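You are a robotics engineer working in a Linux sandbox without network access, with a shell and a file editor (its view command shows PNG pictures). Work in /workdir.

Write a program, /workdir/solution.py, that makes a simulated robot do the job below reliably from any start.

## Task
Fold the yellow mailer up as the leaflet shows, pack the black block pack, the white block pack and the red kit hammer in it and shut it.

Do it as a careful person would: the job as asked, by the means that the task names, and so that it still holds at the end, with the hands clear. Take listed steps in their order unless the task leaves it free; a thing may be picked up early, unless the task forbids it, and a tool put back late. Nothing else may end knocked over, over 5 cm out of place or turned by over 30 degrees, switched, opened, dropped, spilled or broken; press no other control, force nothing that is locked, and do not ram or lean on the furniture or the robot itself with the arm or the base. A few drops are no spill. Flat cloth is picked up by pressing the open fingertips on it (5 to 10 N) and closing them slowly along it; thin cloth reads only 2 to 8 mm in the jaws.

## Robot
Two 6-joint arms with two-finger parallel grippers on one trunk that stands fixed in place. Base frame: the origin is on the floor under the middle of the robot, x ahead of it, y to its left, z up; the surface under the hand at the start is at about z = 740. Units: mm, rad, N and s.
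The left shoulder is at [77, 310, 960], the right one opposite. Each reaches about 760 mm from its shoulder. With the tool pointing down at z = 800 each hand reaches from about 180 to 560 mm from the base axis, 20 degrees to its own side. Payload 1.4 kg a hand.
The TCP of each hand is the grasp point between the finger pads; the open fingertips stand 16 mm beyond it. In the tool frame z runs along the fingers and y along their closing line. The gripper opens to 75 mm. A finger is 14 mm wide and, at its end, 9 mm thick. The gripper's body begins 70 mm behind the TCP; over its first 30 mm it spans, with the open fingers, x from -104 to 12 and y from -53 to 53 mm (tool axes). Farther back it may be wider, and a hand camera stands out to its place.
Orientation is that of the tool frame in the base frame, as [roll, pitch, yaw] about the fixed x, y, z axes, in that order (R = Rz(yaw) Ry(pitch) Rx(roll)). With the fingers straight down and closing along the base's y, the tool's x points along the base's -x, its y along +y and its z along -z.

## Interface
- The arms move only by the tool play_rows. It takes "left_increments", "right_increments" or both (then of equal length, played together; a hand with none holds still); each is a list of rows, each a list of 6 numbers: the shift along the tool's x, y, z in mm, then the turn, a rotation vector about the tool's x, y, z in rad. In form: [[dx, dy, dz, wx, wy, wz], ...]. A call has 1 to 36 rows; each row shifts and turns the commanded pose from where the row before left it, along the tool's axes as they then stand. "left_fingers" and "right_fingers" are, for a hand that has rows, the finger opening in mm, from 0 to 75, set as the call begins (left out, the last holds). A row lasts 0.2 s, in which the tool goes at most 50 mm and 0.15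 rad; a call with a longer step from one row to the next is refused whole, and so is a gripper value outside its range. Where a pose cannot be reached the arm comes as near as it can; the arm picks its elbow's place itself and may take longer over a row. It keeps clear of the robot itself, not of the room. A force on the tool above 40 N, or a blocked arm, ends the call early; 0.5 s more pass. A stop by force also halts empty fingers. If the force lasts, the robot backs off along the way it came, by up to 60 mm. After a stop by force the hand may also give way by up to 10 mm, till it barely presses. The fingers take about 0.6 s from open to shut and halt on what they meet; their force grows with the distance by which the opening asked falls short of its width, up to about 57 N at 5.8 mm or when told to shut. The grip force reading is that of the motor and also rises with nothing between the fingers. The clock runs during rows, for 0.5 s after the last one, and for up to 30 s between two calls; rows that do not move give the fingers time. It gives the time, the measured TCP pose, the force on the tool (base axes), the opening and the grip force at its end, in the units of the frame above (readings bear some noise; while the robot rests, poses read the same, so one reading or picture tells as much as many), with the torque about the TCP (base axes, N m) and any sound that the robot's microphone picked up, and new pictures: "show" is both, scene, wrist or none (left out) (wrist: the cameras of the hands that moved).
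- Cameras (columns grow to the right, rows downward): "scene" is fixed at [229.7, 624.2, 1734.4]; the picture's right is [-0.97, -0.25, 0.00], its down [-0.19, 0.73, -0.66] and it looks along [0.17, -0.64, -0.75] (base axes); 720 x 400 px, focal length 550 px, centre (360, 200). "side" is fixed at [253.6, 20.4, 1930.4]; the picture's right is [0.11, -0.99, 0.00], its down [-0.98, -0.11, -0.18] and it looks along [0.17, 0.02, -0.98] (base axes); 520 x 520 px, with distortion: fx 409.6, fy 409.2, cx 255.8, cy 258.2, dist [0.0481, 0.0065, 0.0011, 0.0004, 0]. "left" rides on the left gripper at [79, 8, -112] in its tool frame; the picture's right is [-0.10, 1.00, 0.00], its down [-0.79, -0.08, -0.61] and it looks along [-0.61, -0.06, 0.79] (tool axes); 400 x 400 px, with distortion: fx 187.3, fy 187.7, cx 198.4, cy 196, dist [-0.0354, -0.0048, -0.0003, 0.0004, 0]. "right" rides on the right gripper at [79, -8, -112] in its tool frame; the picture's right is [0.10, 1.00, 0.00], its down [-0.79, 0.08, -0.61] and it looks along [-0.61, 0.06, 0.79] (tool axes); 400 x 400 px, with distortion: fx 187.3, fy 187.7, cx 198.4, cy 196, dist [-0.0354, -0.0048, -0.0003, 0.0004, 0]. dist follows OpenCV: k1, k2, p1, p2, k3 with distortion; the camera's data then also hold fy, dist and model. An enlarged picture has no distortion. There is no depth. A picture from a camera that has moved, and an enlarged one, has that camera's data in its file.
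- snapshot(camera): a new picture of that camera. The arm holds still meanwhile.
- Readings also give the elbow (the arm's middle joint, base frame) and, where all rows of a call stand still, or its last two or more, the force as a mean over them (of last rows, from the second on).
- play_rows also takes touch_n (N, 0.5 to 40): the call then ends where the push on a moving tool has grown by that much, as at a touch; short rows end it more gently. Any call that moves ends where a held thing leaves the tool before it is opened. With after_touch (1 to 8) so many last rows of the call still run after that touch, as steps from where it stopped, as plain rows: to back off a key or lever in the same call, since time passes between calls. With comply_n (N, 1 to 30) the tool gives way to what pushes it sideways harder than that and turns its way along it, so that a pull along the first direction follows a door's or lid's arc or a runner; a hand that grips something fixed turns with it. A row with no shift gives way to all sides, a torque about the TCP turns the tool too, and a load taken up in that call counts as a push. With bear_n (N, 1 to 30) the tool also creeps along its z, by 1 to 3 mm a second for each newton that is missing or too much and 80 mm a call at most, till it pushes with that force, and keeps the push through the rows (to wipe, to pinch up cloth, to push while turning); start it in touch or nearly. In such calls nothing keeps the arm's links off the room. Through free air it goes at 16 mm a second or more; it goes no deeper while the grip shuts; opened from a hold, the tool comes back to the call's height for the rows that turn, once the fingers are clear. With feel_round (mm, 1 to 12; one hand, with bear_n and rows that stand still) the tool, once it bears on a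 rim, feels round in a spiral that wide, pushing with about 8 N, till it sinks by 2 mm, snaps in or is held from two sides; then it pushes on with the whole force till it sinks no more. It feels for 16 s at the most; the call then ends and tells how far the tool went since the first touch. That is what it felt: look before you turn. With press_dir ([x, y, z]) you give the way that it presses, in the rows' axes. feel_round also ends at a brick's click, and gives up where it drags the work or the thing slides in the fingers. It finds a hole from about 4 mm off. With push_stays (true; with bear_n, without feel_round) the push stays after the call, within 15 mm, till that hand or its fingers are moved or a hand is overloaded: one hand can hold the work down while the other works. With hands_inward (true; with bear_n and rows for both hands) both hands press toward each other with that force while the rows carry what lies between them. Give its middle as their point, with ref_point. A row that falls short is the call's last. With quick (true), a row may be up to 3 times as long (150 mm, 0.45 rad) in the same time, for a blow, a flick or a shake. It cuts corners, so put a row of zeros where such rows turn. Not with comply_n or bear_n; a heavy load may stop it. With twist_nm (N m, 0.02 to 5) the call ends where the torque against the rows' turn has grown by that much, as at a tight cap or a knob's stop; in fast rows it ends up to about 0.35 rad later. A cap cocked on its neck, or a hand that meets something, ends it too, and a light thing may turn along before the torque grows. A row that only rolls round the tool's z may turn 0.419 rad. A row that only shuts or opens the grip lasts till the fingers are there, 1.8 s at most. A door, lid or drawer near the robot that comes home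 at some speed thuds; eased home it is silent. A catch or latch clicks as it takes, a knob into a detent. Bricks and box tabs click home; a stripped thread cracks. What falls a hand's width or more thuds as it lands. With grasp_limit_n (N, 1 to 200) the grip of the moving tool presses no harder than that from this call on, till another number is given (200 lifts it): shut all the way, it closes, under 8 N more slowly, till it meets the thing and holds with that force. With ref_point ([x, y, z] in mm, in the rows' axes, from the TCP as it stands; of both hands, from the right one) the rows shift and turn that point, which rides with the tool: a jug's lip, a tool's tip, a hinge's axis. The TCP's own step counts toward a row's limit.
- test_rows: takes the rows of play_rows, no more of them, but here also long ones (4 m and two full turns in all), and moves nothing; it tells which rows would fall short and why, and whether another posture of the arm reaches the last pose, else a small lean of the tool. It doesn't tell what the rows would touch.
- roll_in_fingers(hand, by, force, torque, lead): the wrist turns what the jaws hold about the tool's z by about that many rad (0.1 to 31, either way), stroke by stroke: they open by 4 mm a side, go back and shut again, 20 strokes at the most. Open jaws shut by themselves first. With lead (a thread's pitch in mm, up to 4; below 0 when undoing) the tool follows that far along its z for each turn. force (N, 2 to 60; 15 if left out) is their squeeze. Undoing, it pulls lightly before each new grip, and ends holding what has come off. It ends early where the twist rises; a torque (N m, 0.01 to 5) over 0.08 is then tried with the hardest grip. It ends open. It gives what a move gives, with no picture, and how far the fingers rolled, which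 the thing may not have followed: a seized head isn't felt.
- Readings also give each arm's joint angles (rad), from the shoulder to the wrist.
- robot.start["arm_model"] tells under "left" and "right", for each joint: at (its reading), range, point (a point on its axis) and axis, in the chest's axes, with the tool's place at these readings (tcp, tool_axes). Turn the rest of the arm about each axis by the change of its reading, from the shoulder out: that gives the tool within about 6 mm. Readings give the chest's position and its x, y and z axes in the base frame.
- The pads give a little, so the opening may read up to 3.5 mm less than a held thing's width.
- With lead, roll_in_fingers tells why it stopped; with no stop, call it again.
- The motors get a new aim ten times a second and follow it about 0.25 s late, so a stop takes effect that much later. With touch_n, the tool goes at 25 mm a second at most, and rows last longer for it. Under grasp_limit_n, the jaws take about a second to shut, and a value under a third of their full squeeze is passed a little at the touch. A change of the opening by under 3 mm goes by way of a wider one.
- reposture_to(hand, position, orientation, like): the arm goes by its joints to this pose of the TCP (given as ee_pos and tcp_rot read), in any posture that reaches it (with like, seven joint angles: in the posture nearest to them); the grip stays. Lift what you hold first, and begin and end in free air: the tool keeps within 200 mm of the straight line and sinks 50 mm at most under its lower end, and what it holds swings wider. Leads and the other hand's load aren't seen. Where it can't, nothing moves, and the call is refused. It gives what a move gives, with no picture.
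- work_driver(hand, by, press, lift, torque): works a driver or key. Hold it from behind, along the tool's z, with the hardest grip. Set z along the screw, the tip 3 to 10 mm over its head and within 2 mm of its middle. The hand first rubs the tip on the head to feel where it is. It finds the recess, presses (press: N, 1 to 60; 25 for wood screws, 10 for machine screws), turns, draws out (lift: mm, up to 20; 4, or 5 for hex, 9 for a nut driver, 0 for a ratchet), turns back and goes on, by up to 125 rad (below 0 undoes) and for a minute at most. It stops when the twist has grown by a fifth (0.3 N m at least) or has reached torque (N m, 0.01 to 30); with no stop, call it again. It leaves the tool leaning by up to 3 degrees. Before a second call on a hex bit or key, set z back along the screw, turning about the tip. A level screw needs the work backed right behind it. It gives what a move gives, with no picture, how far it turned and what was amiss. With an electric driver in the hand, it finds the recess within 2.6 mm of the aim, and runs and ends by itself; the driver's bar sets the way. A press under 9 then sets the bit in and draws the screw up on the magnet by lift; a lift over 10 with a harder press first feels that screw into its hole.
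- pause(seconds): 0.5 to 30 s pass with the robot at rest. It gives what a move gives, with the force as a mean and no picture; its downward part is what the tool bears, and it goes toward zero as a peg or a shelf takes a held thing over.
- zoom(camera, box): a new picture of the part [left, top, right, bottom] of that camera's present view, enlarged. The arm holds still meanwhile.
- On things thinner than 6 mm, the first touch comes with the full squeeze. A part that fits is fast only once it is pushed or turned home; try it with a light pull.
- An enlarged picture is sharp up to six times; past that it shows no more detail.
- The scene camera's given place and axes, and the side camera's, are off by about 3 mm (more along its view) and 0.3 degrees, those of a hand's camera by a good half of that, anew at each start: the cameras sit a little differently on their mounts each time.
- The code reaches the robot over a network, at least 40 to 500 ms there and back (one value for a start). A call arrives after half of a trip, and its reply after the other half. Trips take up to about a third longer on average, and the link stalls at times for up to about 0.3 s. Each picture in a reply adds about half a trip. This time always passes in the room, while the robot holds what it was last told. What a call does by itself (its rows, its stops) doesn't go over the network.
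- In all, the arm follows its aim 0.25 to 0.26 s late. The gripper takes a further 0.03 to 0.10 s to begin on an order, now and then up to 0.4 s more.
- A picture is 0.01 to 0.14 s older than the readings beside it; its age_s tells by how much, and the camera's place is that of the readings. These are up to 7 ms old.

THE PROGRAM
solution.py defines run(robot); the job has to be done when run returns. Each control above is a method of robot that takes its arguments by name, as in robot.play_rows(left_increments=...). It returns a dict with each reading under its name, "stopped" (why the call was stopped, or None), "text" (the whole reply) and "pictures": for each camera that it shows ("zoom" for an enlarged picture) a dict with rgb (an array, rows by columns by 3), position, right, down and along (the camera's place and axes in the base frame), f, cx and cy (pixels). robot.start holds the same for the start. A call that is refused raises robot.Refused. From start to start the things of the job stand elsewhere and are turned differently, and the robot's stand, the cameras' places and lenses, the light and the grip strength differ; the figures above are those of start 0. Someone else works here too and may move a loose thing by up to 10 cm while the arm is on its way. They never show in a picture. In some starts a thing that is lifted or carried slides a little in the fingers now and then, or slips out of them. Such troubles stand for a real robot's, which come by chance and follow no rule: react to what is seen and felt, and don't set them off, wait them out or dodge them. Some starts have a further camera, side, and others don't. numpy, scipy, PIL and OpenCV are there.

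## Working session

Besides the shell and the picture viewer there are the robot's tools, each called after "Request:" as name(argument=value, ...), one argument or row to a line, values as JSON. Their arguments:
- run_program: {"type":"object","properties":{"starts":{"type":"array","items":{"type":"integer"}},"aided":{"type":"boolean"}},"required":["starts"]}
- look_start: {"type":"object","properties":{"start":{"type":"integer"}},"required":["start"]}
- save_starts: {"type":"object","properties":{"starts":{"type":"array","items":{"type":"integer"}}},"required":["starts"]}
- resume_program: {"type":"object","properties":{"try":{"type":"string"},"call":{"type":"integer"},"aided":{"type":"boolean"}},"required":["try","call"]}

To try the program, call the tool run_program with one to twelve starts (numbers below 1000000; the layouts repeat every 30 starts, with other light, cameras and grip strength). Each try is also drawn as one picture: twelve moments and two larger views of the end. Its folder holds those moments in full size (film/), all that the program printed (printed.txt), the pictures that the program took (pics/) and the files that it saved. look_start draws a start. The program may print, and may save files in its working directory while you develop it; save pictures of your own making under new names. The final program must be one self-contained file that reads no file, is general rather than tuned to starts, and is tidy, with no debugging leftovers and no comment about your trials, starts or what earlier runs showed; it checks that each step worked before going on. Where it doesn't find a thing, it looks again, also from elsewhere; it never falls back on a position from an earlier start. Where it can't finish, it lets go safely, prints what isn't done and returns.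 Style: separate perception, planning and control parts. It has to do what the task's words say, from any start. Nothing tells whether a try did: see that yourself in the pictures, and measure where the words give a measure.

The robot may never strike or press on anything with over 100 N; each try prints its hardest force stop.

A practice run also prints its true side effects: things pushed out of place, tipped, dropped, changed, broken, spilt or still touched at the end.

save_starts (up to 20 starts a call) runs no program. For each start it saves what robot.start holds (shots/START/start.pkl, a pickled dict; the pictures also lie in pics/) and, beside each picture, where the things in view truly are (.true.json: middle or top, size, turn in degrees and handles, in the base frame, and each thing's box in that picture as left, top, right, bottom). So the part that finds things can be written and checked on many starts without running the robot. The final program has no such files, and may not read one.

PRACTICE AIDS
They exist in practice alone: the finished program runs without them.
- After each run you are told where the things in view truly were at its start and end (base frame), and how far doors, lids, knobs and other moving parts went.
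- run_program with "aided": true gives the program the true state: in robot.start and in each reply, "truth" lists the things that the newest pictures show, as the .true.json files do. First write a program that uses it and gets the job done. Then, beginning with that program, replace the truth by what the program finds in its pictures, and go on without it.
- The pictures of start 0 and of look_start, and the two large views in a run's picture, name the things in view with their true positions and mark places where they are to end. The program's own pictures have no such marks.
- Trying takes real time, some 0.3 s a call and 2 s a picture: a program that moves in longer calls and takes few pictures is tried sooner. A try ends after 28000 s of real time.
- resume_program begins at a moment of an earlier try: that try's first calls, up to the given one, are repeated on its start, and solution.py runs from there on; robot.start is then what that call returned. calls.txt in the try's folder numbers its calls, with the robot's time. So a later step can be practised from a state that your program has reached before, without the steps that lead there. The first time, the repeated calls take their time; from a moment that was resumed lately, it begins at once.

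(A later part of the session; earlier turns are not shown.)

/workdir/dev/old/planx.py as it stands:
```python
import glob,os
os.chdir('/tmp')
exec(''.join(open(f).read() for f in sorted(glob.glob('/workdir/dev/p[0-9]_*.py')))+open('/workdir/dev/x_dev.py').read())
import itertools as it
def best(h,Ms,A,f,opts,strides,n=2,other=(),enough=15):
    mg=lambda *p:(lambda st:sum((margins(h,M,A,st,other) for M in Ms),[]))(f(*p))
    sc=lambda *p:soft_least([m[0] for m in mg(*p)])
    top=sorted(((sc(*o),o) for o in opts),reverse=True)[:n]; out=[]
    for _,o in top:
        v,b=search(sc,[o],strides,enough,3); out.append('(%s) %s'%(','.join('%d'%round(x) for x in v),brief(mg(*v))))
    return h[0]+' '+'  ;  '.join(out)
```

Request:
run_program(
  starts=[0,3,10,16],
  aided=true,
)

```text
start 0: the program ran to its end; ended at 978 s after 383 calls; force stops 0; side effects: kitbox front is still touched; picture: runs/089_start0/film.png
truly, at the start (base frame, mm): yellow mailer middle [382.0, -214.0, 741.0], turned -98.0 degrees; black block pack middle [414.0, 159.0, 756.0], turned -121.0 degrees; yellow mailer inside top [386.0, -214.0, 743.0], turned -98.0 degrees; white block pack middle [490.0, 122.0, 756.0], turned -118.0 degrees; red kit hammer middle [605.0, 65.0, 756.0], turned -26.0 degrees; black two-by-six brick middle [374.0, 441.0, 746.0], turned -91.0 degrees; black two-by-six brick middle [324.0, 438.0, 746.0], turned 92.0 degrees; yellow two-by-two brick middle [423.0, 453.0, 746.0], turned 95.0 degrees; white base plate middle [380.0, 579.0, 742.0], turned -88.0 degrees; black two-by-four brick middle [426.0, 395.0, 746.0], turned 86.0 degrees; yellow mailer front wall middle [282.0, -200.0, 741.0], turned to 0.0 degrees (shut 90.0, open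 0.0); black two-by-four brick middle [374.0, 364.0, 746.0], turned 88.0 degrees; black two-by-four brick middle [324.0, 362.0, 746.0], turned -90.0 degrees; yellow mailer left front ear middle [302.0, -66.0, 741.0], turned to -0.0 degrees (shut 90.0, open 0.0); yellow mailer left outer wall middle [403.0, -71.0, 741.0], turned to 0.0 degrees (shut 90.0, open 0.0); black two-by-four brick middle [420.0, 329.0, 746.0], turned -88.0 degrees
truly, at the end (base frame, mm): yellow mailer middle [405.0, -145.0, 741.0], turned -100.0 degrees; black block pack middle [414.0, 159.0, 756.0], turned -121.0 degrees; yellow mailer inside top [409.0, -146.0, 743.0], turned -100.0 degrees; white block pack middle [490.0, 122.0, 756.0], turned -118.0 degrees; red kit hammer middle [605.0, 65.0, 756.0], turned -26.0 degrees; yellow mailer right front ear middle [350.0, -247.0, 775.0], turned to 80.7 degrees (shut 90.0, open 0.0); yellow mailer front wall middle [340.0, -134.0, 777.0], turned to 90.7 degrees (shut 90.0, open 0.0); yellow mailer right back ear middle [422.0, -260.0, 776.0], turned to 81.0 degrees (shut 90.0, open 0.0); yellow mailer right outer wall middle [380.0, -287.0, 742.0], turned to 0.3 degrees (shut 90.0, open 0.0); yellow mailer left front ear middle [388.0, -31.0, 775.0], turned to 81.2 degrees (shut 90.0, open 0.0); yellow mailer left lid wing middle [499.0, -38.0, 879.0], turned to -19.3 degrees (shut 90.0, open 0.0); yellow mailer left inner wall middle [435.0, 26.0, 791.0], turned to 78.3 degrees (shut 90.0, open 0.0); yellow mailer right wall top middle [373.0, -325.0, 742.0], turned to 0.3 degrees (shut 90.0, open 0.0); yellow mailer back wall middle [471.0, -157.0, 777.0], turned to 90.1 degrees (shut 90.0, open 0.0); yellow mailer left back ear middle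 [460.0, -44.0, 776.0], turned to 81.1 degrees (shut 90.0, open 0.0); yellow mailer right lid wing middle [447.0, -278.0, 878.0], turned to -0.1 degrees (shut 90.0, open 0.0)
truly, parts that move: yellow mailer front wall turns from 90 (shut) to 0 (open) degrees: 0 at the start, 0 to 148.5 on the way, 90.7 at the end; yellow mailer left front ear turns from 90 (shut) to 0 (open) degrees: -0 at the start, -28.4 to 150.4 on the way, 81.2 at the end; yellow mailer left outer wall turns from 90 (shut) to 0 (open) degrees: 0 at the start, -2 to 90.4 on the way, 10 at the end; yellow mailer back wall turns from 90 (shut) to 0 (open) degrees: -0 at the start, -0.1 to 151.6 on the way, 90.1 at the end; yellow mailer right inner wall turns from 90 (shut) to 0 (open) degrees: 0 at the start, 0 to 0.4 on the way, -0 at the end; yellow mailer right wall top turns from 90 (shut) to 0 (open) degrees: 0 at the start, 0 to 0.4 on the way, 0.3 at the end; yellow mailer right outer wall turns from 90 (shut) to 0 (open) degrees: 0 at the start, -0.7 to 10.6 on the way, 0.3 at the end; yellow mailer right front ear turns from 90 (shut) to 0 (open) degrees: -0 at the start, -28.4 to 136.4 on the way, 80.7 at the end
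Trouble: the right fingers do not hold what they should
Trouble: stopped in row 12 (left hand): the arm was blocked; the commanded pose is now the measured one

start 3: the program ran to its end; ended at 1128 s after 461 calls; force stops 0; side effects: none; picture: runs/089_start3/film.png
truly, at the start (base frame, mm): yellow mailer middle [330.0, -202.0, 741.0], turned -95.0 degrees; black block pack middle [358.0, 154.0, 756.0], turned -68.0 degrees; yellow mailer inside top [334.0, -203.0, 743.0], turned -95.0 degrees; white block pack middle [433.0, 193.0, 756.0], turned -64.0 degrees; red kit hammer middle [547.0, 252.0, 756.0], turned 27.0 degrees; yellow mailer back wall middle [432.0, -211.0, 741.0], turned to -0.0 degrees (shut 90.0, open 0.0); yellow mailer front wall middle [229.0, -194.0, 741.0], turned to 0.0 degrees (shut 90.0, open 0.0); yellow mailer left outer wall middle [342.0, -59.0, 741.0], turned to 0.0 degrees (shut 90.0, open 0.0); yellow mailer left back ear middle [441.0, -76.0, 741.0], turned to 0.0 degrees (shut 90.0, open 0.0); yellow mailer right outer wall middle [318.0, -346.0, 741.0], turned to 0.0 degrees (shut 90.0, open 0.0); yellow mailer right back ear middle [420.0, -345.0, 741.0], turned to 0.0 degrees (shut 90.0, open 0.0); yellow mailer left front ear middle [241.0, -60.0, 741.0], turned to -0.0 degrees (shut 90.0, open 0.0); yellow mailer left wall top middle [345.0, -20.0, 741.0], turned to 0.0 degrees (shut 90.0, open 0.0); yellow mailer lid middle [532.0, -219.0, 741.0], turned to -0.0 degrees (shut 90.0, open 0.0); yellow mailer right front ear middle [219.0, -329.0, 741.0], turned to -0.0 degrees (shut 90.0, open 0.0); yellow mailer right wall top middle [315.0, -385.0, 741.0], turned to 0.0 degrees (shut 90.0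, open 0.0)
truly, at the end (base frame, mm): yellow mailer middle [420.0, -92.0, 741.0], turned -95.0 degrees; black block pack middle [358.0, 154.0, 756.0], turned -68.0 degrees; yellow mailer inside top [424.0, -92.0, 743.0], turned -95.0 degrees; white block pack middle [433.0, 193.0, 756.0], turned -64.0 degrees; red kit hammer middle [547.0, 252.0, 756.0], turned 27.0 degrees; yellow mailer left wall top middle [428.0, 13.0, 813.0], turned to 83.7 degrees (shut 90.0, open 0.0); yellow mailer lid middle [420.0, -92.0, 810.0], turned to 91.0 degrees (shut 90.0, open 0.0); yellow mailer left lid wing middle [428.0, 3.0, 783.0], turned to 93.4 degrees (shut 90.0, open 0.0); yellow mailer left inner wall middle [428.0, 9.0, 778.0], turned to 95.7 degrees (shut 90.0, open 0.0); yellow mailer left outer wall middle [429.0, 16.0, 777.0], turned to 89.6 degrees (shut 90.0, open 0.0); yellow mailer left front ear middle [392.0, 16.0, 776.0], turned to 89.6 degrees (shut 90.0, open 0.0); yellow mailer left back ear middle [464.0, 10.0, 775.0], turned to 89.6 degrees (shut 90.0, open 0.0); yellow mailer front wall middle [353.0, -87.0, 777.0], turned to 89.2 degrees (shut 90.0, open 0.0); yellow mailer tuck flap middle [356.0, -87.0, 776.0], turned to 88.7 degrees (shut 90.0, open 0.0); yellow mailer back wall middle [485.0, -97.0, 777.0], turned to 91.1 degrees (shut 90.0, open 0.0); yellow mailer right wall top middle [411.0, -197.0, 813.0], turned to 84.8 degrees (shut 90.0, open 0.0)
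truly, parts that move: yellow mailer back wall turns from 90 (shut) to 0 (open) degrees: -0 at the start, -0.2 to 152 on the way, 91.1 at the end; yellow mailer front wall turns from 90 (shut) to 0 (open) degrees: 0 at the start, 0 to 148.3 on the way, 89.2 at the end; yellow mailer left outer wall turns from 90 (shut) to 0 (open) degrees: 0 at the start, -0.4 to 90.4 on the way, 89.6 at the end; yellow mailer left back ear turns from 90 (shut) to 0 (open) degrees: 0 at the start, -44.1 to 139.7 on the way, 89.6 at the end; yellow mailer right outer wall turns from 90 (shut) to 0 (open) degrees: 0 at the start, -0.8 to 90.3 on the way, 89.6 at the end; yellow mailer right back ear turns from 90 (shut) to 0 (open) degrees: 0 at the start, -44.6 to 142.7 on the way, 89.6 at the end; yellow mailer left front ear turns from 90 (shut) to 0 (open) degrees: -0 at the start, -27.9 to 157.3 on the way, 89.6 at the end; yellow mailer left wall top turns from 90 (shut) to 0 (open) degrees: 0 at the start, 0 to 99.3 on the way, 83.7 at the end
Trouble: the right fingers do not hold what they should
Trouble: the right fingers do not hold what they should

start 10: the program ran to its end; ended at 494 s after 244 calls; force stops 0; side effects: none; picture: runs/089_start10/film.png
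truly, at the start (base frame, mm): yellow mailer middle [441.0, -199.0, 741.0], turned -96.0 degrees; black block pack middle [379.0, 136.0, 756.0], turned -94.0 degrees; yellow mailer inside top [445.0, -199.0, 743.0], turned -96.0 degrees; white block pack middle [463.0, 138.0, 756.0], turned -90.0 degrees; red kit hammer middle [591.0, 141.0, 756.0], turned 1.0 degrees; black two-by-four brick middle [324.0, 412.0, 746.0], turned -90.0 degrees; black two-by-six brick middle [324.0, 488.0, 746.0], turned 92.0 degrees; black two-by-four brick middle [374.0, 414.0, 746.0], turned 88.0 degrees; black two-by-six brick middle [374.0, 491.0, 746.0], turned -91.0 degrees; yellow mailer front wall middle [340.0, -189.0, 741.0], turned to 0.0 degrees (shut 90.0, open 0.0); black two-by-four brick middle [426.0, 445.0, 746.0], turned 86.0 degrees; black two-by-four brick middle [420.0, 379.0, 746.0], turned -88.0 degrees; yellow two-by-two brick middle [423.0, 503.0, 746.0], turned 95.0 degrees; yellow mailer left front ear middle [354.0, -55.0, 741.0], turned to -0.0 degrees (shut 90.0, open 0.0); yellow mailer right front ear middle [327.0, -323.0, 741.0], turned to -0.0 degrees (shut 90.0, open 0.0); white base plate middle [380.0, 629.0, 742.0], turned -88.0 degrees
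truly, at the end (base frame, mm): yellow mailer middle [521.0, -204.0, 741.0], turned -59.0 degrees; black block pack middle [379.0, 136.0, 756.0], turned -94.0 degrees; yellow mailer inside top [525.0, -202.0, 743.0], turned -59.0 degrees; white block pack middle [463.0, 138.0, 756.0], turned -90.0 degrees; red kit hammer middle [591.0, 141.0, 756.0], turned 1.0 degrees; yellow mailer left front ear middle [367.0, -139.0, 750.0], turned to 0.2 degrees (shut 90.0, open 0.0); yellow mailer front wall middle [435.0, -255.0, 750.0], turned to 14.7 degrees (shut 90.0, open 0.0); yellow mailer left outer wall middle [448.0, -80.0, 742.0], turned to 0.1 degrees (shut 90.0, open 0.0); yellow mailer left wall top middle [428.0, -47.0, 742.0], turned to 0.0 degrees (shut 90.0, open 0.0); yellow mailer left back ear middle [532.0, -48.0, 773.0], turned to 37.6 degrees (shut 90.0, open 0.0); yellow mailer left inner wall middle [408.0, -14.0, 742.0], turned to -0.1 degrees (shut 90.0, open 0.0); yellow mailer back wall middle [606.0, -154.0, 757.0], turned to 26.0 degrees (shut 90.0, open 0.0); yellow mailer right front ear middle [505.0, -371.0, 750.0], turned to 0.2 degrees (shut 90.0, open 0.0); yellow mailer right outer wall middle [595.0, -328.0, 742.0], turned to 0.1 degrees (shut 90.0, open 0.0); yellow mailer left lid wing middle [621.0, 0.0, 801.0], turned to 0.3 degrees (shut 90.0, open 0.0); yellow mailer lid middle [684.0, -107.0, 800.0], turned to -0.8 degrees (shut 90.0, open 0.0)
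truly, parts that move: yellow mailer front wall turns from 90 (shut) to 0 (open) degrees: 0 at the start, 0 to 41.1 on the way, 14.7 at the end; yellow mailer left front ear turns from 90 (shut) to 0 (open) degrees: -0 at the start, -0 to 4 on the way, 0.2 at the end; yellow mailer right front ear turns from 90 (shut) to 0 (open) degrees: -0 at the start, -0 to 0.2 on the way, 0.2 at the end; yellow mailer right outer wall turns from 90 (shut) to 0 (open) degrees: 0 at the start, -0.1 to 0.2 on the way, 0.1 at the end; yellow mailer right inner wall turns from 90 (shut) to 0 (open) degrees: 0 at the start, -0.1 to 0 on the way, -0.1 at the end; yellow mailer right wall top turns from 90 (shut) to 0 (open) degrees: 0 at the start, -0.1 to 0 on the way, -0.1 at the end; yellow mailer right back ear turns from 90 (shut) to 0 (open) degrees: 0 at the start, 0 to 0.1 on the way, 0.1 at the end; yellow mailer left inner wall turns from 90 (shut) to 0 (open) degrees: 0 at the start, -0.1 to 0 on the way, -0.1 at the end
Trouble: the right fingers do not hold what they should
Trouble: the right fingers do not hold what they should
Trouble: stopped in row 8 (right hand): the held thing left the tool; the commanded pose is now the measured one
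Trouble: the right fingers do not hold what they should
Trouble: stopped in row 2 (right hand): the held thing left the tool; the commanded pose is now the measured one
Trouble: stopped in row 3 (right hand): the held thing left the tool; the commanded pose is now the measured one

start 16: the program ran to its end; ended at 369 s after 173 calls; force stops 0; side effects: none; picture: runs/089_start16/film.png
truly, at the start (base frame, mm): yellow mailer middle [385.0, -174.0, 741.0], turned -106.0 degrees; black block pack middle [544.0, 378.0, 756.0], turned 158.0 degrees; yellow mailer inside top [389.0, -175.0, 743.0], turned -106.0 degrees; white block pack middle [520.0, 296.0, 756.0], turned 161.0 degrees; red kit hammer middle [482.0, 174.0, 756.0], turned -107.0 degrees; yellow mailer left inner wall middle [446.0, 38.0, 741.0], turned to 0.0 degrees (shut 90.0, open 0.0); order board middle [508.0, 258.0, 744.0], turned 163.0 degrees; yellow mailer front wall middle [287.0, -146.0, 741.0], turned to 0.0 degrees (shut 90.0, open 0.0); yellow mailer left wall top middle [436.0, 2.0, 741.0], turned to 0.0 degrees (shut 90.0, open 0.0); yellow mailer left front ear middle [326.0, -16.0, 741.0], turned to -0.0 degrees (shut 90.0, open 0.0); yellow mailer left outer wall middle [425.0, -36.0, 741.0], turned to 0.0 degrees (shut 90.0, open 0.0); black two-by-four brick middle [370.0, 429.0, 746.0], turned -88.0 degrees; yellow mailer right front ear middle [251.0, -276.0, 741.0], turned to -0.0 degrees (shut 90.0, open 0.0); black two-by-four brick middle [324.0, 464.0, 746.0], turned 88.0 degrees; black two-by-four brick middle [274.0, 462.0, 746.0], turned -90.0 degrees; yellow mailer left back ear middle [519.0, -72.0, 741.0], turned to 0.0 degrees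 (shut 90.0, open 0.0)
truly, at the end (base frame, mm): yellow mailer middle [399.0, -233.0, 742.0], turned -62.0 degrees; black block pack middle [544.0, 378.0, 756.0], turned 158.0 degrees; yellow mailer inside top [403.0, -231.0, 743.0], turned -62.0 degrees; white block pack middle [520.0, 296.0, 756.0], turned 161.0 degrees; red kit hammer middle [482.0, 174.0, 756.0], turned -107.0 degrees; yellow mailer left inner wall middle [296.0, -37.0, 742.0], turned to -0.0 degrees (shut 90.0, open 0.0); yellow mailer left wall top middle [314.0, -71.0, 742.0], turned to -0.0 degrees (shut 90.0, open 0.0); yellow mailer left outer wall middle [332.0, -105.0, 742.0], turned to 0.4 degrees (shut 90.0, open 0.0); yellow mailer left back ear middle [414.0, -79.0, 776.0], turned to 37.8 degrees (shut 90.0, open 0.0); yellow mailer left front ear middle [247.0, -160.0, 742.0], turned to 0.7 degrees (shut 90.0, open 0.0); yellow mailer left lid wing middle [501.0, -39.0, 817.0], turned to 0.1 degrees (shut 90.0, open 0.0); yellow mailer right front ear middle [373.0, -399.0, 742.0], turned to 0.2 degrees (shut 90.0, open 0.0); folded yellow t-shirt middle [370.0, -655.0, 771.0], turned -89.0 degrees; folded yellow t-shirt middle [380.0, -651.0, 750.0], turned -91.0 degrees; yellow mailer right wall top middle [484.0, -395.0, 742.0], turned to 0.0 degrees (shut 90.0, open 0.0); yellow mailer right inner wall middle [502.0, -428.0, 742.0], turned to 0.0 degrees (shut 90.0, open 0.0)
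truly, parts that move: yellow mailer left inner wall turns from 90 (shut) to 0 (open) degrees: 0 at the start, 0 to 0 on the way, -0 at the end; yellow mailer front wall turns from 90 (shut) to 0 (open) degrees: 0 at the start, 0 to 0.2 on the way, 0.2 at the end; yellow mailer left wall top turns from 90 (shut) to 0 (open) degrees: 0 at the start, 0 to 0 on the way, -0 at the end; yellow mailer left front ear turns from 90 (shut) to 0 (open) degrees: -0 at the start, -0 to 0.8 on the way, 0.7 at the end; yellow mailer left outer wall turns from 90 (shut) to 0 (open) degrees: 0 at the start, 0 to 0.7 on the way, 0.4 at the end; yellow mailer right front ear turns from 90 (shut) to 0 (open) degrees: -0 at the start, -0 to 0.2 on the way, 0.2 at the end; yellow mailer left back ear turns from 90 (shut) to 0 (open) degrees: 0 at the start, 0 to 67.2 on the way, 37.8 at the end; yellow mailer right outer wall turns from 90 (shut) to 0 (open) degrees: 0 at the start, 0 to 0 on the way, 0 at the end
Trouble: the right fingers do not hold what they should
```

```bash
cd /workdir; grep -v "^    [0-9]\|plan" runs/089_start3/log.txt | cut -c1-190
```

```text
== 0 finding the mailer call 0 t0 cpu0
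  gauge [-7.4 -3.2  0. ] 0.3
64 survey (323,-205,-4.7) back 725.0 d(0,0,0.0)
== 1 bringing the blank into reach call 64 t116 cpu9
68 TROUBLE the right fingers do not hold what they should
79 t151 look r (322,-209,-4.7) 0.89  d(1,2,0.0)
90 t178 look r (322,-210,-5.0) 0.95  d(0,4,-0.3) lbe=28[27]
  place (401,-239,30.0) slide -2 0 the arm's softness@span | 2 the robot@over 2.8s
  place (340,-250,16.0) slide 23  0.1s
105 t213 look l (342,-252,15.4) 0.80  d(-1,2,-0.9) lbe=48[48]
  place (410,-260,28.0) slide 66 0 the arm's softness@span | 1 reach@span 1.7s
119 t245 look l (394,-262,26.0) 0.76  d(-0,1,-0.3) B=28[28] lbe=39[39]
  place (410,-260,28.0) slide 67 0 the arm's softness@span | 1 reach@span 1.4s
133 t274 look l (395,-264,26.1) 0.79  d(1,1,-0.2)
  place (410,-260,28.0) slide 68 0 the arm's softness@span | 1 reach@span 1.7s
147 t302 look l (396,-266,26.5) 0.57  d(2,-0,-0.8)
== 2 folding up the front wall call 147 t302 cpu25
152 TROUBLE the right fingers do not hold what they should
163 t342 look r (401,-264,26.3) 0.84  d(3,2,-0.0)
174 t371 look r (401,-264,26.6) 0.83  d(4,1,0.3) F=12[14]
188 t404 look l (410,-263,27.6) 0.67  d(1,0,-0.7) F=45[46]
202 t444 look l (413,-267,27.4) 0.67  d(3,2,0.1) F=88[88] lfe=-13[-13] rfe=1[-13]!
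== 3 folding up the back wall call 202 t444 cpu35
227 t526 look l (415,-273,27.7) 0.63  d(2,1,-0.6) F=85[87] B=90[92] L=4[2] lbe=-0[-6] lw=-13[0]! rbe=-23 ro=-2
== 4 folding the right ears in call 227 t526 cpu38
  place (400,-247,-10.0) slide 27 0 tuck@roll | 0 tuck@roll 2.7s
238 t554 look r (387,-257,-10.8) 0.87  d(0,3,-0.1) F=88[89] B=85[86] L=1[1] lbe=-6[-6]
248 t595 look r (393,-252,-10.7) 0.77  d(2,4,-0.0) rfe=80[80]
258 t631 look r (394,-249,-10.6) 0.83  d(2,5,0.1) B=83[82] rbe=84[85]
== 5 folding the left ears in call 258 t631 cpu52
  place (400,-239,-10.0) slide 27  2.1s
272 t661 look l (396,-246,-11.0) 0.58  d(-1,-0,-0.3)
282 t696 look l (398,-245,-11.1) 0.70  d(0,2,-0.4) lfe=92[94]
292 t733 look l (396,-247,-11.2) 0.64  d(-1,-0,-0.5) lbe=82[83]
== 6 rolling the left wall into its slots call 292 t733 cpu61
   TEXT 313 heard: click, click
320 t791 look l (402,-243,-10.2) 0.73  d(2,1,-0.5) B=87[87] lw=2[1] lo=89 lt=92 li=91[96]
== 7 rolling the right wall into its slots call 320 t791 cpu62
  place (400,-150,-10.0) slide 53  1.2s
334 t823 look r (402,-163,-11.0) 0.81  d(0,4,-0.3) lbe=85[90] lt=92[84]!
358 t872 look r (402,-158,-11.7) 0.83  d(1,3,-1.0) lbe=85[90] lt=80[84] li=89[96]! rfe=82[90]! ro=90 rt=90[74]! ri=90
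   TEXT 361 heard: click, click
366 t892 look r (402,-157,-11.3) 0.72  d(1,4,-0.6) lbe=85[90] lt=78[84]! rfe=86[90] ri=90[94]
== 8 packing the black block pack call 366 t892 cpu68
== 9 packing the white block pack call 366 t892 cpu68
== 10 packing the red kit hammer call 366 t892 cpu68
== 11 folding the lid's wings and tuck call 366 t892 cpu68
  place (388,-46,-4.0) slide 10 2 tuck@squeeze | 3 right wing@over 1.9s
371 t902 look r (390,-49,-3.6) 0.73  d(0,5,0.1) lbe=85[90] rfe=85[90] rt=76[86]!
381 t934 look r (392,-45,-3.4) 0.82  d(1,5,-0.7) lfe=93[90] lbe=85[90] rfe=85[90] rw=93[94]
  place (400,-90,0.0) slide 18 1 tuck@squeeze | 3 left wing@over 0.5s
395 t962 look l (401,-85,1.3) 0.77  d(3,1,-0.0) rfe=85[90] rbe=85[90] ro=94[90]
405 t989 look l (403,-88,0.9) 0.76  d(2,3,0.6) lfe=86[90] lw=94[94] rfe=85[90] rbe=85[90] ro=96[90]!
419 t1033 look l (401,-89,1.0) 0.80  d(-1,2,-0.3) B=86[84] L=-2[1] T=51[49] lbe=84[90] li=99[96] rfe=85[90] rbe=85[90] ro=93[90]
== 12 shutting the lid call 419 t1033 cpu77
427 t1049 look l (404,-91,0.4) 0.79  d(2,1,0.1) L=-2[1] lfe=86[90] lbe=86[90] rfe=85[90] rbe=85[90] ro=90[90]
452 t1097 look l (414,-91,-4.3) 0.88  d(1,3,0.4) F=87[90] B=94 L=79[82] T=112[97]! lfe=86[90] rfe=85[90] rbe=85[90]
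461 t1127 look l (412,-93,-4.6) 0.68  d(0,2,0.1) L=90[91] T=87[89] lfe=85[90] lbe=86[90]
== end call 461 t1127 cpu80
```

View /workdir/runs/089_start3/film.png

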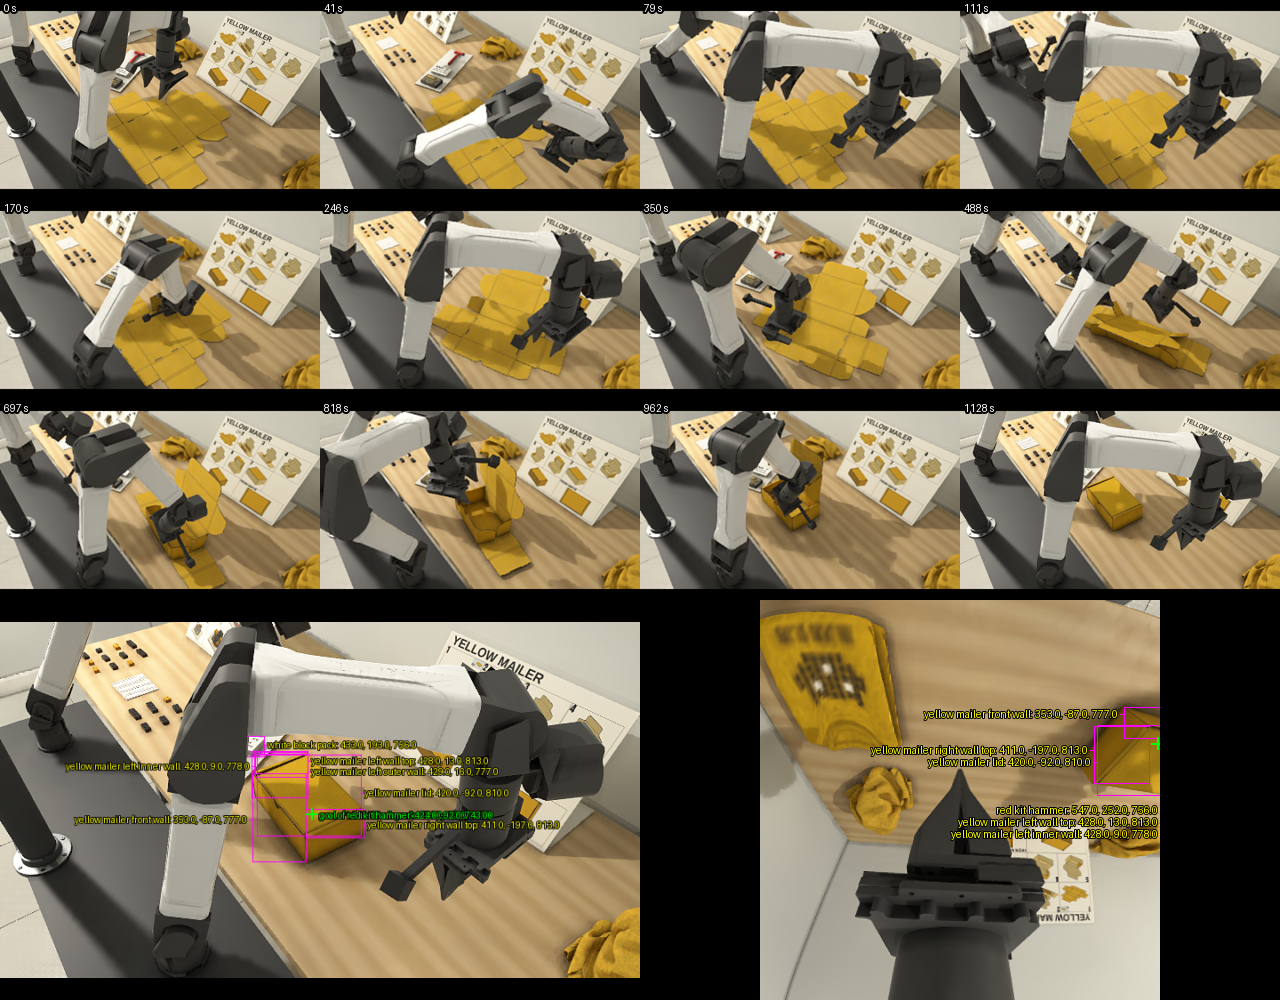

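```bash
cd /workdir && for k in 0 3 10 16; do ls -l --time-style=+%T runs/089_start$k/*.pkl | awk '{print $6}' | sort | sed -n '1p;$p' | tr '\n' ' '; ls runs/089_start$k/pics | grep -c png; done; nproc; grep -v "^    [0-9]\|plan" runs/089_start0/log.txt | cut -c1-190
```

```text
17:18:49 17:50:44 88
17:18:47 17:57:13 98
17:18:52 17:31:39 78
17:18:47 17:28:15 55
2
== 0 finding the mailer call 0 t0 cpu0
  gauge [ 3.9 -1.8  0. ] -0.4
64 survey (386,-216,-8.4) back 810.0 d(0,0,0.0)
== 1 bringing the blank into reach call 64 t121 cpu9
  place (335,-255,-8.4) slide 33  0.5s
73 t140 look r (361,-234,-7.4) 0.90  d(-8,-10,-0.1) FIXED
77 TROUBLE the right fingers do not hold what they should
89 t177 look r (354,-239,-7.6) 0.92  d(-7,-6,-0.3)
100 t206 look r (354,-239,-7.5) 0.92  d(-6,-6,-0.1) lbe=28[28]
  place (406,-264,28.0) slide 10 0 the arm's softness@span | 2 reach@span 2.6s
115 t240 look l (414,-261,26.6) 0.82  d(-10,-3,0.0) FIXED lbe=48[48]
== 2 folding up the front wall call 115 t240 cpu17
127 t275 look r (409,-266,27.0) 0.91  d(-7,-2,0.4)
138 t307 look r (408,-266,27.3) 0.92  d(-7,-1,-0.3) F=4[4]
149 t340 look r (409,-266,27.5) 0.91  d(-6,-1,-0.1) F=16[17]
163 t375 look l (412,-267,27.9) 0.82  d(-7,-2,0.3) F=47[47]
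177 t415 look l (413,-273,27.9) 0.72  d(-8,-2,0.2) F=85[88] lfe=-7[-13]! rfe=-10[-13]
== 3 folding up the back wall call 177 t415 cpu30
202 t497 look l (409,-279,27.5) 0.69  d(-7,-3,-0.1) F=79[81] B=88[91] L=6[2] lbe=-4[-6] lw=-7[-32]! rbe=-23
== 4 folding the right ears in call 202 t497 cpu33
  place (400,-247,-10.0) slide 38 2 tuck@roll | 3 tuck@roll 2.0s
213 t522 look r (391,-251,-9.9) 0.88  d(-3,-3,-0.6) F=88[90] L=1[1]
223 t558 look r (393,-248,-9.6) 0.85  d(-4,-4,-0.3) rfe=79[81]
233 t596 look r (396,-245,-9.3) 0.80  d(-3,-3,0.1) B=78[77] rbe=81[82]
== 5 folding the left ears in call 233 t596 cpu46
  place (400,-243,-10.0) slide 26  2.3s
246 t622 look l (405,-244,-9.4) 0.71  d(-6,-7,-0.3) FIXED F=85[88]
256 t664 look l (402,-251,-10.1) 0.70  d(-4,-7,0.3) F=85[88] lfe=88[90]
266 t700 look l (406,-245,-9.4) 0.72  d(-5,-8,-0.5) FIXED B=70[69] lbe=85[87]
== 6 rolling the left wall into its slots call 266 t700 cpu58
   REALIGN 273 left
   TEXT 288 stopped in row 12 (left hand): the arm was blocked; the commanded pose is now the measured one
288 TROUBLE stopped in row 12 (left hand): the arm was blocked; the commanded pose is now the measured one
   REALIGN 294 left
303 t785 look l (402,-252,-10.5) 0.66  d(-4,-6,-0.1) B=76 lo=50[51] lt=47[18]! li=98[64]!
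   REALIGN 306 right
  place (400,-150,-10.0) slide 31 -8 left inner@tip | 5 right front ear@squeeze 1.4s
316 t815 look l (408,-154,-11.0) 0.67  d(-4,-5,-0.6) F=86[90]
344 t878 look l (407,-153,-10.6) 0.55  d(-3,-5,-0.3) B=86[86] lbe=81 lo=92 lt=90 li=90[78]!
357 t920 look l (406,-152,-10.5) 0.65  d(-4,-6,-0.1) B=91[90] lfe=82[82] lw=-20[-19]
365 t941 look l (408,-152,-10.5) 0.62  d(-2,-6,-0.2) ro=-3[0]
373 t958 look l (404,-152,-10.9) 0.58  d(-6,-5,-0.5) rbe=84[81]
381 t976 look l (405,-151,-10.5) 0.58  d(-4,-5,-0.1) rbe=85[81]
FAILED Unfinished() 
```

```bash
cd /workdir && cat runs/089_start10/log.txt | cut -c1-150 | head -90; echo; cat runs/089_start16/log.txt | cut -c1-150 | grep -v "^    [0-9]"
```

```text
== 0 finding the mailer call 0 t0 cpu0
  gauge [-7.9  6.1  0. ] 1.2
64 survey (433,-193,-4.8) back 780.0 d(0,0,-0.0)
== 1 bringing the blank into reach call 64 t119 cpu9
  place (335,-255,-4.8) slide 19  0.6s
  plan r [0] 8 front@drag | 8 front@off 0.1s
    66 over r [ 2  2 16] err [2 2 3] 1deg w 0.1
    67 press r [1 0 1] err [ 1  0 -2] 0deg w 0.1
    68 drag r [-90 -71   2] err [ 2  0 -1] 0deg w 0.1
    69 off r [-94 -70  51] err [-1  0 -2] 0deg w 0.1
73 t139 look r (399,-212,-3.8) 0.13  d(-67,-57,-0.7) FIXED
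  plan r [-15] 6 back@open | 7 table@close 0.2s
    75 over r [103 139  16] err [ 1 -1  4] 1deg w 65.0
    76 press r [101 141   3] err [-1  1  2] 1deg w 64.9
    77 close r [100 146   1] err [-1  6  0] 2deg w 0.1
77 TROUBLE the right fingers do not hold what they should
89 t176 look r (401,-210,-3.9) 0.92  d(2,6,-0.1)
  place (335,-255,-3.9) slide 30  0.6s
  plan r [0] 8 floor@drag | 8 floor@off 0.1s
    91 over r [ 1  2 16] err [1 2 3] 0deg w 14.9
    92 press r [-1  0  1] err [-1  0 -2] 0deg w 0.2
    93 drag r [-63 -52   2] err [ 0 -2 -1] 1deg w 0.2
    94 off r [-65 -51  52] err [-2 -1 -1] 0deg w 0.2
98 t194 look r (352,-243,-2.4) 0.90  d(-3,-0,-0.6)
  plan r [-18.] 6 back@open | 7 back@span 0.3s
    100 over r [103 139  16] err [ 2 -1  4] 0deg w 65.9
    101 press r [100 140   4] err [-1  0  2] 1deg w 65.8
    102 close r [101 145   2] err [-1  5  1] 2deg w 0.0
102 TROUBLE the right fingers do not hold what they should
114 t228 look r (354,-245,-2.3) 0.92  d(-2,1,-0.6)
  plan r [-18.] 6 back@open | 7 back@span 0.3s
    116 over r [105 139  17] err [ 3 -1  5] 0deg w 65.7
    117 press r [101 139   1] err [-1  0 -1] 0deg w 65.6
    118 close r [101 142   1] err [0 2 0] 1deg w 52.1
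    119 span r [ 99 113  17] err [ -2  -7 -20] 5deg w 23.1
    120 open r [ 99 119  44] err [-3  4  2] 1deg w 74.9
    121 away r [102 128  87] err [ 0 -2 -1] 0deg w 74.9
125 t257 look r (350,-251,-2.0) 0.92  d(-3,2,-0.2) lbe=14[14]
  plan r [-5.] 1 table@down | 4 table@close 0.4s
    127 over r [ 91 157  29] err [-1  3  4] 0deg w 44.7
    128 down r [ 96 151  12] err [2 5 9] 1deg w 44.6
    129 close r [ 99 150  11] err [4 5 8] 1deg w 20.8
    130 squeeze r [ 98 129  45] err [  4 -11  20] 3deg w 2.2
    131 squeeze r [ 98 123  48] err [4 2 8] 2deg w 1.9
    132 swing r [ 97 129  46] err [3 2 9] 1deg w 1.9
  place (410,-256,28.0) slide 13 0 the arm's softness@span | 1 reach@span 1.8s
    133 carry r [ 84 145  45] err [ 6 -9  7] 2deg w 2.1
    134 let go r [ 95 136  42] err [-2 -5  4] 1deg w 50.3
    135 away r [ 89 164  83] err [-1 -5 -2] 1deg w 50.3
140 t292 look l (409,-275,25.2) 0.81  d(1,3,-0.0) lbe=47[47]
  plan l [20] 9 left back ear@squeeze | 10 left back ear@close 0.1s
    142 over l [127 150  50] err [2 1 1] 0deg w 25.6
    143 down l [120 133  33] err [ 4 -1  3] 0deg w 25.6
    144 close l [119 133  31] err [ 2 -1  1] 0deg w 2.1
    145 squeeze l [118 131  33] err [1 1 0] 0deg w 1.7
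    146 swing l [ 56 139  56] err [-2 -2  2] 1deg w 1.7
    147 swing l [ 91 136  53] err [ 0 -1  1] 0deg w 1.7
  place (410,-256,28.0) slide 67 0 the arm's softness@span | 1 reach@span 2.1s
    148 carry l [ 91 152  52] err [-2 -6  0] 1deg w 1.7
    149 let go l [ 92 141  48] err [-2 -1 -4] 0deg w 49.7
    150 away l [ 90 181  86] err [ 1 -2 -3] 0deg w 49.7
154 t323 look l (405,-263,27.6) 0.72  d(2,5,0.4) B=29[28] lbe=45[37]!
== 2 folding up the front wall call 154 t323 cpu24
  plan r [-141.   -8.] 5 the arm's softness@span | 7 table@press 1.2s
    157 over r [-102  139   15] err [ 3 -2  2] 0deg w 75.1
    158 press r [-107  137    0] err [-2 -4 -1] 1deg w 75.0
    159 close r [-104  137    0] err [ 1 -4 -1] 1deg w 62.6
    160 span r [-94 137  24] err [ 1 -4 -7] 1deg w 62.4
    161 open r [-91 139  38] err [-1 -3  2] 0deg w 74.9
    162 away r [-102  141   85] err [-2 -1  2] 1deg w 74.9
166 t354 look r (405,-265,27.5) 0.85  d(1,3,-0.7) F=13[14]
  plan r [28. 15.] 1 reach@over | 2 reach@close 0.8s
    168 over r [-127  -22   26] err [-1  0  1] 0deg w 41.6
    169 down r [-120  -27   11] err [-2  0  5] 0deg w 41.6
    170 close r [-129  -27    7] err [-10   1   0] 2deg w 21.3
    171 squeeze r [-123  -25   27] err [-13   3  -7] 3deg w 9.4
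    172 squeeze r [-99 -21  44] err [-13   6  -8] 3deg w 7.6
   TEXT 173 stopped in row 8 (right hand): the held thing left the tool; the commanded pose is now the measured one
    173 swing r [-72 -21  50] err [0 0 0] 0deg w 0.0
173 TROUBLE stopped in row 8 (right hand): the held thing left the tool; the commanded pose is now the measured one
   REALIGN 179 right
185 t388 look l (449,-239,30.2) 0.38  d(-14,1,0.9) FIXED F=27[16]! rfe=-5[0] rw=-4
  plan r [10. 22.] 6 front@squeeze | 6 front@squeeze 1.1s
    188 over r [-126   -3   28] err [0 0 0] 0deg w 37.8
    189 down r [-121   -9   11] err [-3  1  1] 0deg w 37.8
    190 close r [-123   -8    8] err [-5  2 -2] 1deg w 24.4
    191 squeeze r [-125   -6   23] err [-16   4 -12] 4deg w 0.0
    192 squeeze r [-100   -3   39] err [-13   7 -13] 4deg w 0.0
192 TROUBLE the right fingers do not hold what they should
203 t422 look l (455,-232,31.9) 0.65  d(-4,1,-0.3) F=79[16]! rfe=-4[0]

== 0 finding the mailer call 0 t0 cpu0
  gauge [-2.9 -2.9  0. ] -0.3
64 survey (382,-177,-16.3) back 720.0 d(0,0,-0.0)
== 1 bringing the blank into reach call 64 t121 cpu10
  place (347,-251,-16.3) slide 7  1.0s
  plan r [0] 8 floor@drag | 8 floor@off 0.1s
73 t144 look r (358,-228,-12.3) 0.92  d(-3,-10,-0.8) FIXED
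  plan r [-12.] 6 back@open | 7 back@span 0.3s
77 TROUBLE the right fingers do not hold what they should
89 t182 look r (355,-234,-12.8) 0.94  d(-2,-7,-0.6)
  plan r [-12.] 6 back@open | 7 back@span 0.3s
100 t212 look r (354,-235,-12.8) 0.92  d(-1,-7,-0.5) lbe=29[28]
  plan r [-19.] 6 left back ear@squeeze | 7 left back ear@squeeze 0.4s
  place (397,-219,31.0) slide -0 -1 the robot@over | 0 the arm's softness@span 1.9s
  place (340,-250,16.0) slide 25  0.0s
115 t248 look l (342,-254,15.1) 0.83  d(-6,-4,-0.6) lbe=48[48]
  plan l [20] 9 left back ear@squeeze | 10 left back ear@close 0.1s
  place (405,-235,28.0) slide 61 0 the arm's softness@span | 2 reach@span 1.4s
129 t281 look l (390,-245,26.4) 0.77  d(-6,-4,-0.3) B=28[28] lbe=38[38]
  plan l [20] 9 left back ear@squeeze | 10 left back ear@close 0.1s
  place (405,-235,28.0) slide 62 0 the arm's softness@span | 2 reach@span 1.7s
143 t310 look l (393,-242,26.9) 0.78  d(-4,-3,-0.9)
  plan l [20] 9 left back ear@squeeze | 10 left back ear@close 0.1s
  place (405,-235,28.0) slide 62 0 the arm's softness@span | 2 reach@span 1.7s
157 t339 look l (395,-241,27.1) 0.79  d(-3,-4,-0.6)
  plan l [20] 9 left back ear@squeeze | 10 left back ear@close 0.1s
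  place (405,-235,28.0) slide 62 0 the arm's softness@span | 2 reach@span 1.8s
171 t368 look l (394,-240,27.2) 0.80  d(-3,-3,-0.5)
FAILED Unfinished() 
```

```bash
cd /workdir && for k in 0 3 16; do echo "## $k"; grep -E " (press|close|span) r .*w (6[0-9]|7[0-9]|5[0-9]|0\.|[1-4][0-9]\.)" runs/089_start$k/log.txt | grep -A2 -E "press r.*w [67]" | grep -v '^--' | cut -c1-70 | head -16; done; sed -n '/== 6/,/look/p' runs/089_start0/log.txt | cut -c1-110
```

```text
## 0
    76 press r [101 140   1] err [0 0 0] 0deg w 65.8
    77 close r [102 136   1] err [ 0 -3 -1] 1deg w 48.0
    92 press r [101 140   1] err [-1  0 -1] 0deg w 65.6
    93 close r [102 140   1] err [0 1 0] 0deg w 53.2
    94 span r [102 119  31] err [ 0 -1 -6] 2deg w 50.2
    119 press r [-106  163    0] err [-1 -5 -2] 1deg w 74.9
    120 close r [-106  164    0] err [-1 -5 -1] 1deg w 58.5
    121 span r [-95 164  16] err [  0  -5 -15] 2deg w 30.8
    130 press r [-106  157    0] err [ 0 -3 -2] 1deg w 74.5
    131 close r [-101  156    0] err [ 4 -4 -2] 2deg w 62.6
    132 span r [-89 156  18] err [  6  -4 -13] 2deg w 40.4
    141 press r [-104  153    0] err [ 1 -4 -2] 1deg w 75.1
    142 close r [-103  153    0] err [ 2 -4 -2] 1deg w 63.0
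    143 span r [-94 153  23] err [ 1 -3 -8] 1deg w 58.9
## 3
    67 press r [ 98 140  -2] err [-3  0 -3] 1deg w 65.0
    68 close r [100 142  -1] err [-2  3 -3] 0deg w 49.2
    82 press r [ 99 139  -2] err [-3  0 -3] 1deg w 65.3
    83 close r [ 99 140  -1] err [-3  0 -2] 1deg w 54.4
    84 span r [ 98 120  31] err [-4  0 -6] 2deg w 47.8
    151 press r [-110  102   -1] err [-4 -3 -3] 1deg w 75.1
    152 close r [-115   99    0] err [-10  -6  -2] 3deg w 0.2
    166 press r [-110  123   -1] err [-4 -2 -2] 1deg w 75.1
    167 close r [-108  122   -1] err [-3 -3 -3] 1deg w 63.8
    168 span r [-97 122  23] err [-2 -3 -8] 1deg w 63.6
## 16
    76 press r [101 141   1] err [-1  2 -1] 0deg w 65.1
    77 close r [100 139   0] err [-1 -1 -1] 0deg w 45.8
    92 press r [102 141   1] err [1 1 0] 0deg w 65.8
    93 close r [103 143   1] err [1 3 0] 0deg w 50.9
    94 span r [102 122  34] err [ 1  1 -3] 1deg w 46.1
== 6 rolling the left wall into its slots call 266 t700 cpu58
  plan l [146.  90.  98.] -2 left wing@over | 6 left wing@nudge 0.5s
    268 over l [125 123 123] err [-1  0  4] 0deg w 0.0
    269 nudge l [ 89 122 132] err [-3 -4  1] 0deg w 0.0
    270 away l [101 177 112] err [ 0 -3 -7] 1deg w 0.0
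  plan l [ 0 24 -8] 6 left inner@squeeze | 6 left inner@roll 0.1s
    271 tip r [-77 -73  58] err [ 1 -3  1] 1deg w 2.5
   REALIGN 273 left
    274 over l [ -7 281  39] err [ 1 -1  3] 0deg w 0.0
    275 under l [ -8 235  39] err [0 0 3] 0deg w 0.0
    276 level r [-76 -62  49] err [ 2 -3  1] 0deg w 2.5
    277 roll l [ -8 182 108] err [ 0  0 -2] 0deg w 0.0
    278 roll l [ -7 179 110] err [ 1 -2  0] 1deg w 75.0
    279 roll l [-10 126 114] err [-2 -4  1] 1deg w 75.0
    280 roll l [-10  99  95] err [-2 -1  3] 1deg w 75.1
    281 roll l [-10  88  67] err [-2  0  5] 1deg w 75.0
    282 roll l [-9 89 61] err [ -1 -11  21] 3deg w 75.0
    283 roll l [-8 80 63] err [  0 -20  29] 5deg w 50.8
    284 roll l [-9 81 62] err [ -1 -20  32] 6deg w 44.7
    285 squeeze l [-6 83 63] err [  2 -22  34] 6deg w 41.2
    286 again l [-4 86 63] err [  4 -19  18] 5deg w 34.8
    287 grip l [-3 89 64] err [  5 -16  19] 5deg w 33.4
   TEXT 288 stopped in row 12 (left hand): the arm was blocked; the commanded pose is now the measured one
    288 seat l [-3 88 60] err [ 0  0 -1] 0deg w 31.6
288 TROUBLE stopped in row 12 (left hand): the arm was blocked; the commanded pose is now the measured one
   REALIGN 294 left
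303 t785 look l (402,-252,-10.5) 0.66  d(-4,-6,-0.1) B=76 lo=50[51] lt=47[18]! li=98[64]!
```

```bash
cd /workdir && for k in 0 3; do echo "## $k"; sed -n '/== 4/,/== 6/p' runs/089_start$k/log.txt | grep -E "plan|push|back [lr]" | cut -c1-110; done; sed -n '/== 2/,/== 3/p' runs/089_start3/log.txt | tail -26 | head -12 | cut -c1-90; cat dev/planx.py | head -40
```

```text
## 0
  plan l [35.] 10 front@swing | 10 front@close 0.0s
  plan r [110.  20.  15.  74.  30.   0.] 6 right front ear@over | 8 right front ear@push 2.8s
    217 push r [-32 -78  26] err [-4 -1  0] 1deg w 0.0
    218 back r [ -21 -121   24] err [ 0  0 -3] 0deg w 0.0
  plan r [100.  42.  95. 110.  72.  90.] 0 right back ear@over | 5 right back ear@push 3.9s
    227 push r [ 41 -77  23] err [ 6 -7 -4] 2deg w 0.1
    228 back r [  19 -114   24] err [-1  1 -4] 1deg w 0.1
  plan r [32] 10 front@close | 10 front@swing 0.0s
  plan l [116.  46. 240.  74.  45. 180.] 10 left front ear@back | 10 left front ear@push 0.7s
    250 push l [-36  72  23] err [-7 -5 -5] 1deg w 0.2
    251 back l [-25 117  23] err [-3 -4 -6] 1deg w 0.2
  plan l [110.  41.  75. 118.  56.  90.] 0 left back ear@over | 2 reach@over 4.6s
    260 push l [39 72 23] err [ 0  1 -9] 2deg w 0.1
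    261 back l [ 23 115  28] err [-2 -2 -8] 1deg w 0.1
## 3
  plan l [32] 10 front@close | 10 front@swing 0.0s
  plan r [104.  18.   8.  74.  30.   0.] 5 right front ear@over | 7 right front ear@push 3.8s
    242 push r [-31 -77  25] err [-4  1 -2] 1deg w 0.3
    243 back r [ -21 -120   26] err [ 0  1 -1] 1deg w 0.3
  plan r [ 88.  24.  68. 118.  72.  90.] 0 right back ear@over | 2 right wing@push 3.7s
    252 push r [ 38 -74  22] err [ 2 -4 -6] 2deg w 0.0
    253 back r [  22 -115   30] err [1 1 2] 1deg w 0.0
  plan r [32] 10 front@swing | 10 front@close 0.0s
  plan l [100.  46. 240.  90.  45. 180.] 7 left front ear@over | 8 left front ear@push 0.6s
    276 push l [-38  76  26] err [-11  -2  -1] 1deg w 0.0
    277 back l [-24 120  25] err [-3  0 -2] 1deg w 0.0
  plan l [110.  44.  78. 134.  47.  90.] -2 left front ear@back | -2 left front ear@push 3.1s
    286 push l [35 75 28] err [-3  5 -2] 1deg w 0.0
    287 back l [ 19 120  28] err [-4  2 -4] 1deg w 0.0
    167 close r [-108  122   -1] err [-3 -3 -3] 1deg w 63.8
    168 span r [-97 122  23] err [-2 -3 -8] 1deg w 63.6
    169 open r [-91 122  36] err [-1 -3  0] 0deg w 75.0
    170 away r [-103  123   82] err [-3 -2 -2] 1deg w 75.0
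174 t371 look r (401,-264,26.6) 0.83  d(4,1,0.3) F=12[14]
  plan r [40. 15.] 1 reach@over | 3 reach@close 0.6s
    176 over r [-127  -35   23] err [-1  0 -1] 0deg w 42.0
    177 down r [-121  -40   10] err [-3  0  5] 0deg w 41.4
    178 close r [-129  -39    7] err [-11   1   1] 2deg w 22.8
    179 squeeze r [-120  -37   29] err [-10   3  -5] 2deg w 11.0
    180 squeeze r [-85 -43  55] err [ 2 -3  3] 1deg w 2.4
    181 swing r [-91 -43  52] err [ 3 -3  4] 1deg w 2.2
import glob,os,pickle,time,sys,json
os.chdir('/tmp')
exec(''.join(open(f).read() for f in sorted(glob.glob('/workdir/dev/p[0-9]_*.py'))))
np.set_printoptions(precision=1,suppress=True,linewidth=200)
def MM(x,y,yaw): return frame(rot_z(yaw),(x,y,740))
def brief(o,n=2): return ' | '.join('%d %s@%s'%x for x in sorted(o)[:n])
def draw(S,v,k=1):
    im=cv2.resize((v.picture['rgb']*(.6+.4*v.clear[...,None])).astype(np.uint8),None,fx=k,fy=k,interpolation=cv2.INTER_CUBIC)
    c=Contours(panel_poses(S.place,S.angles),v.camera[:3,3]); c.project(v); o,p=c.find(v,3)
    for uv,f,s,oo,pp,g in zip(c.pixels,c.free,c.shown,o,p,c.gain):
        if s: cv2.circle(im,[int(x) for x in (uv+.5)*k],1,((0,160,0) if f else (0,0,255)) if pp>(.1 if f else .06) and abs(oo)<2*np.hypot(.5/g,.7) else (255,0,0),-1)
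    return im
def sheet(ims,cols,name='/workdir/pics/m.png'):
    ims=ims+[0*ims[0]]*(-len(ims)%cols); cv2.imwrite(name,np.vstack([np.hstack(ims[i:i+cols]) for i in range(0,len(ims),cols)])[...,::-1])
def load_survey(run):
    raw,T,G=pickle.load(open(f'/workdir/runs/{run}/survey.pkl','rb')); return [View(*r) for r in raw],T,G
```

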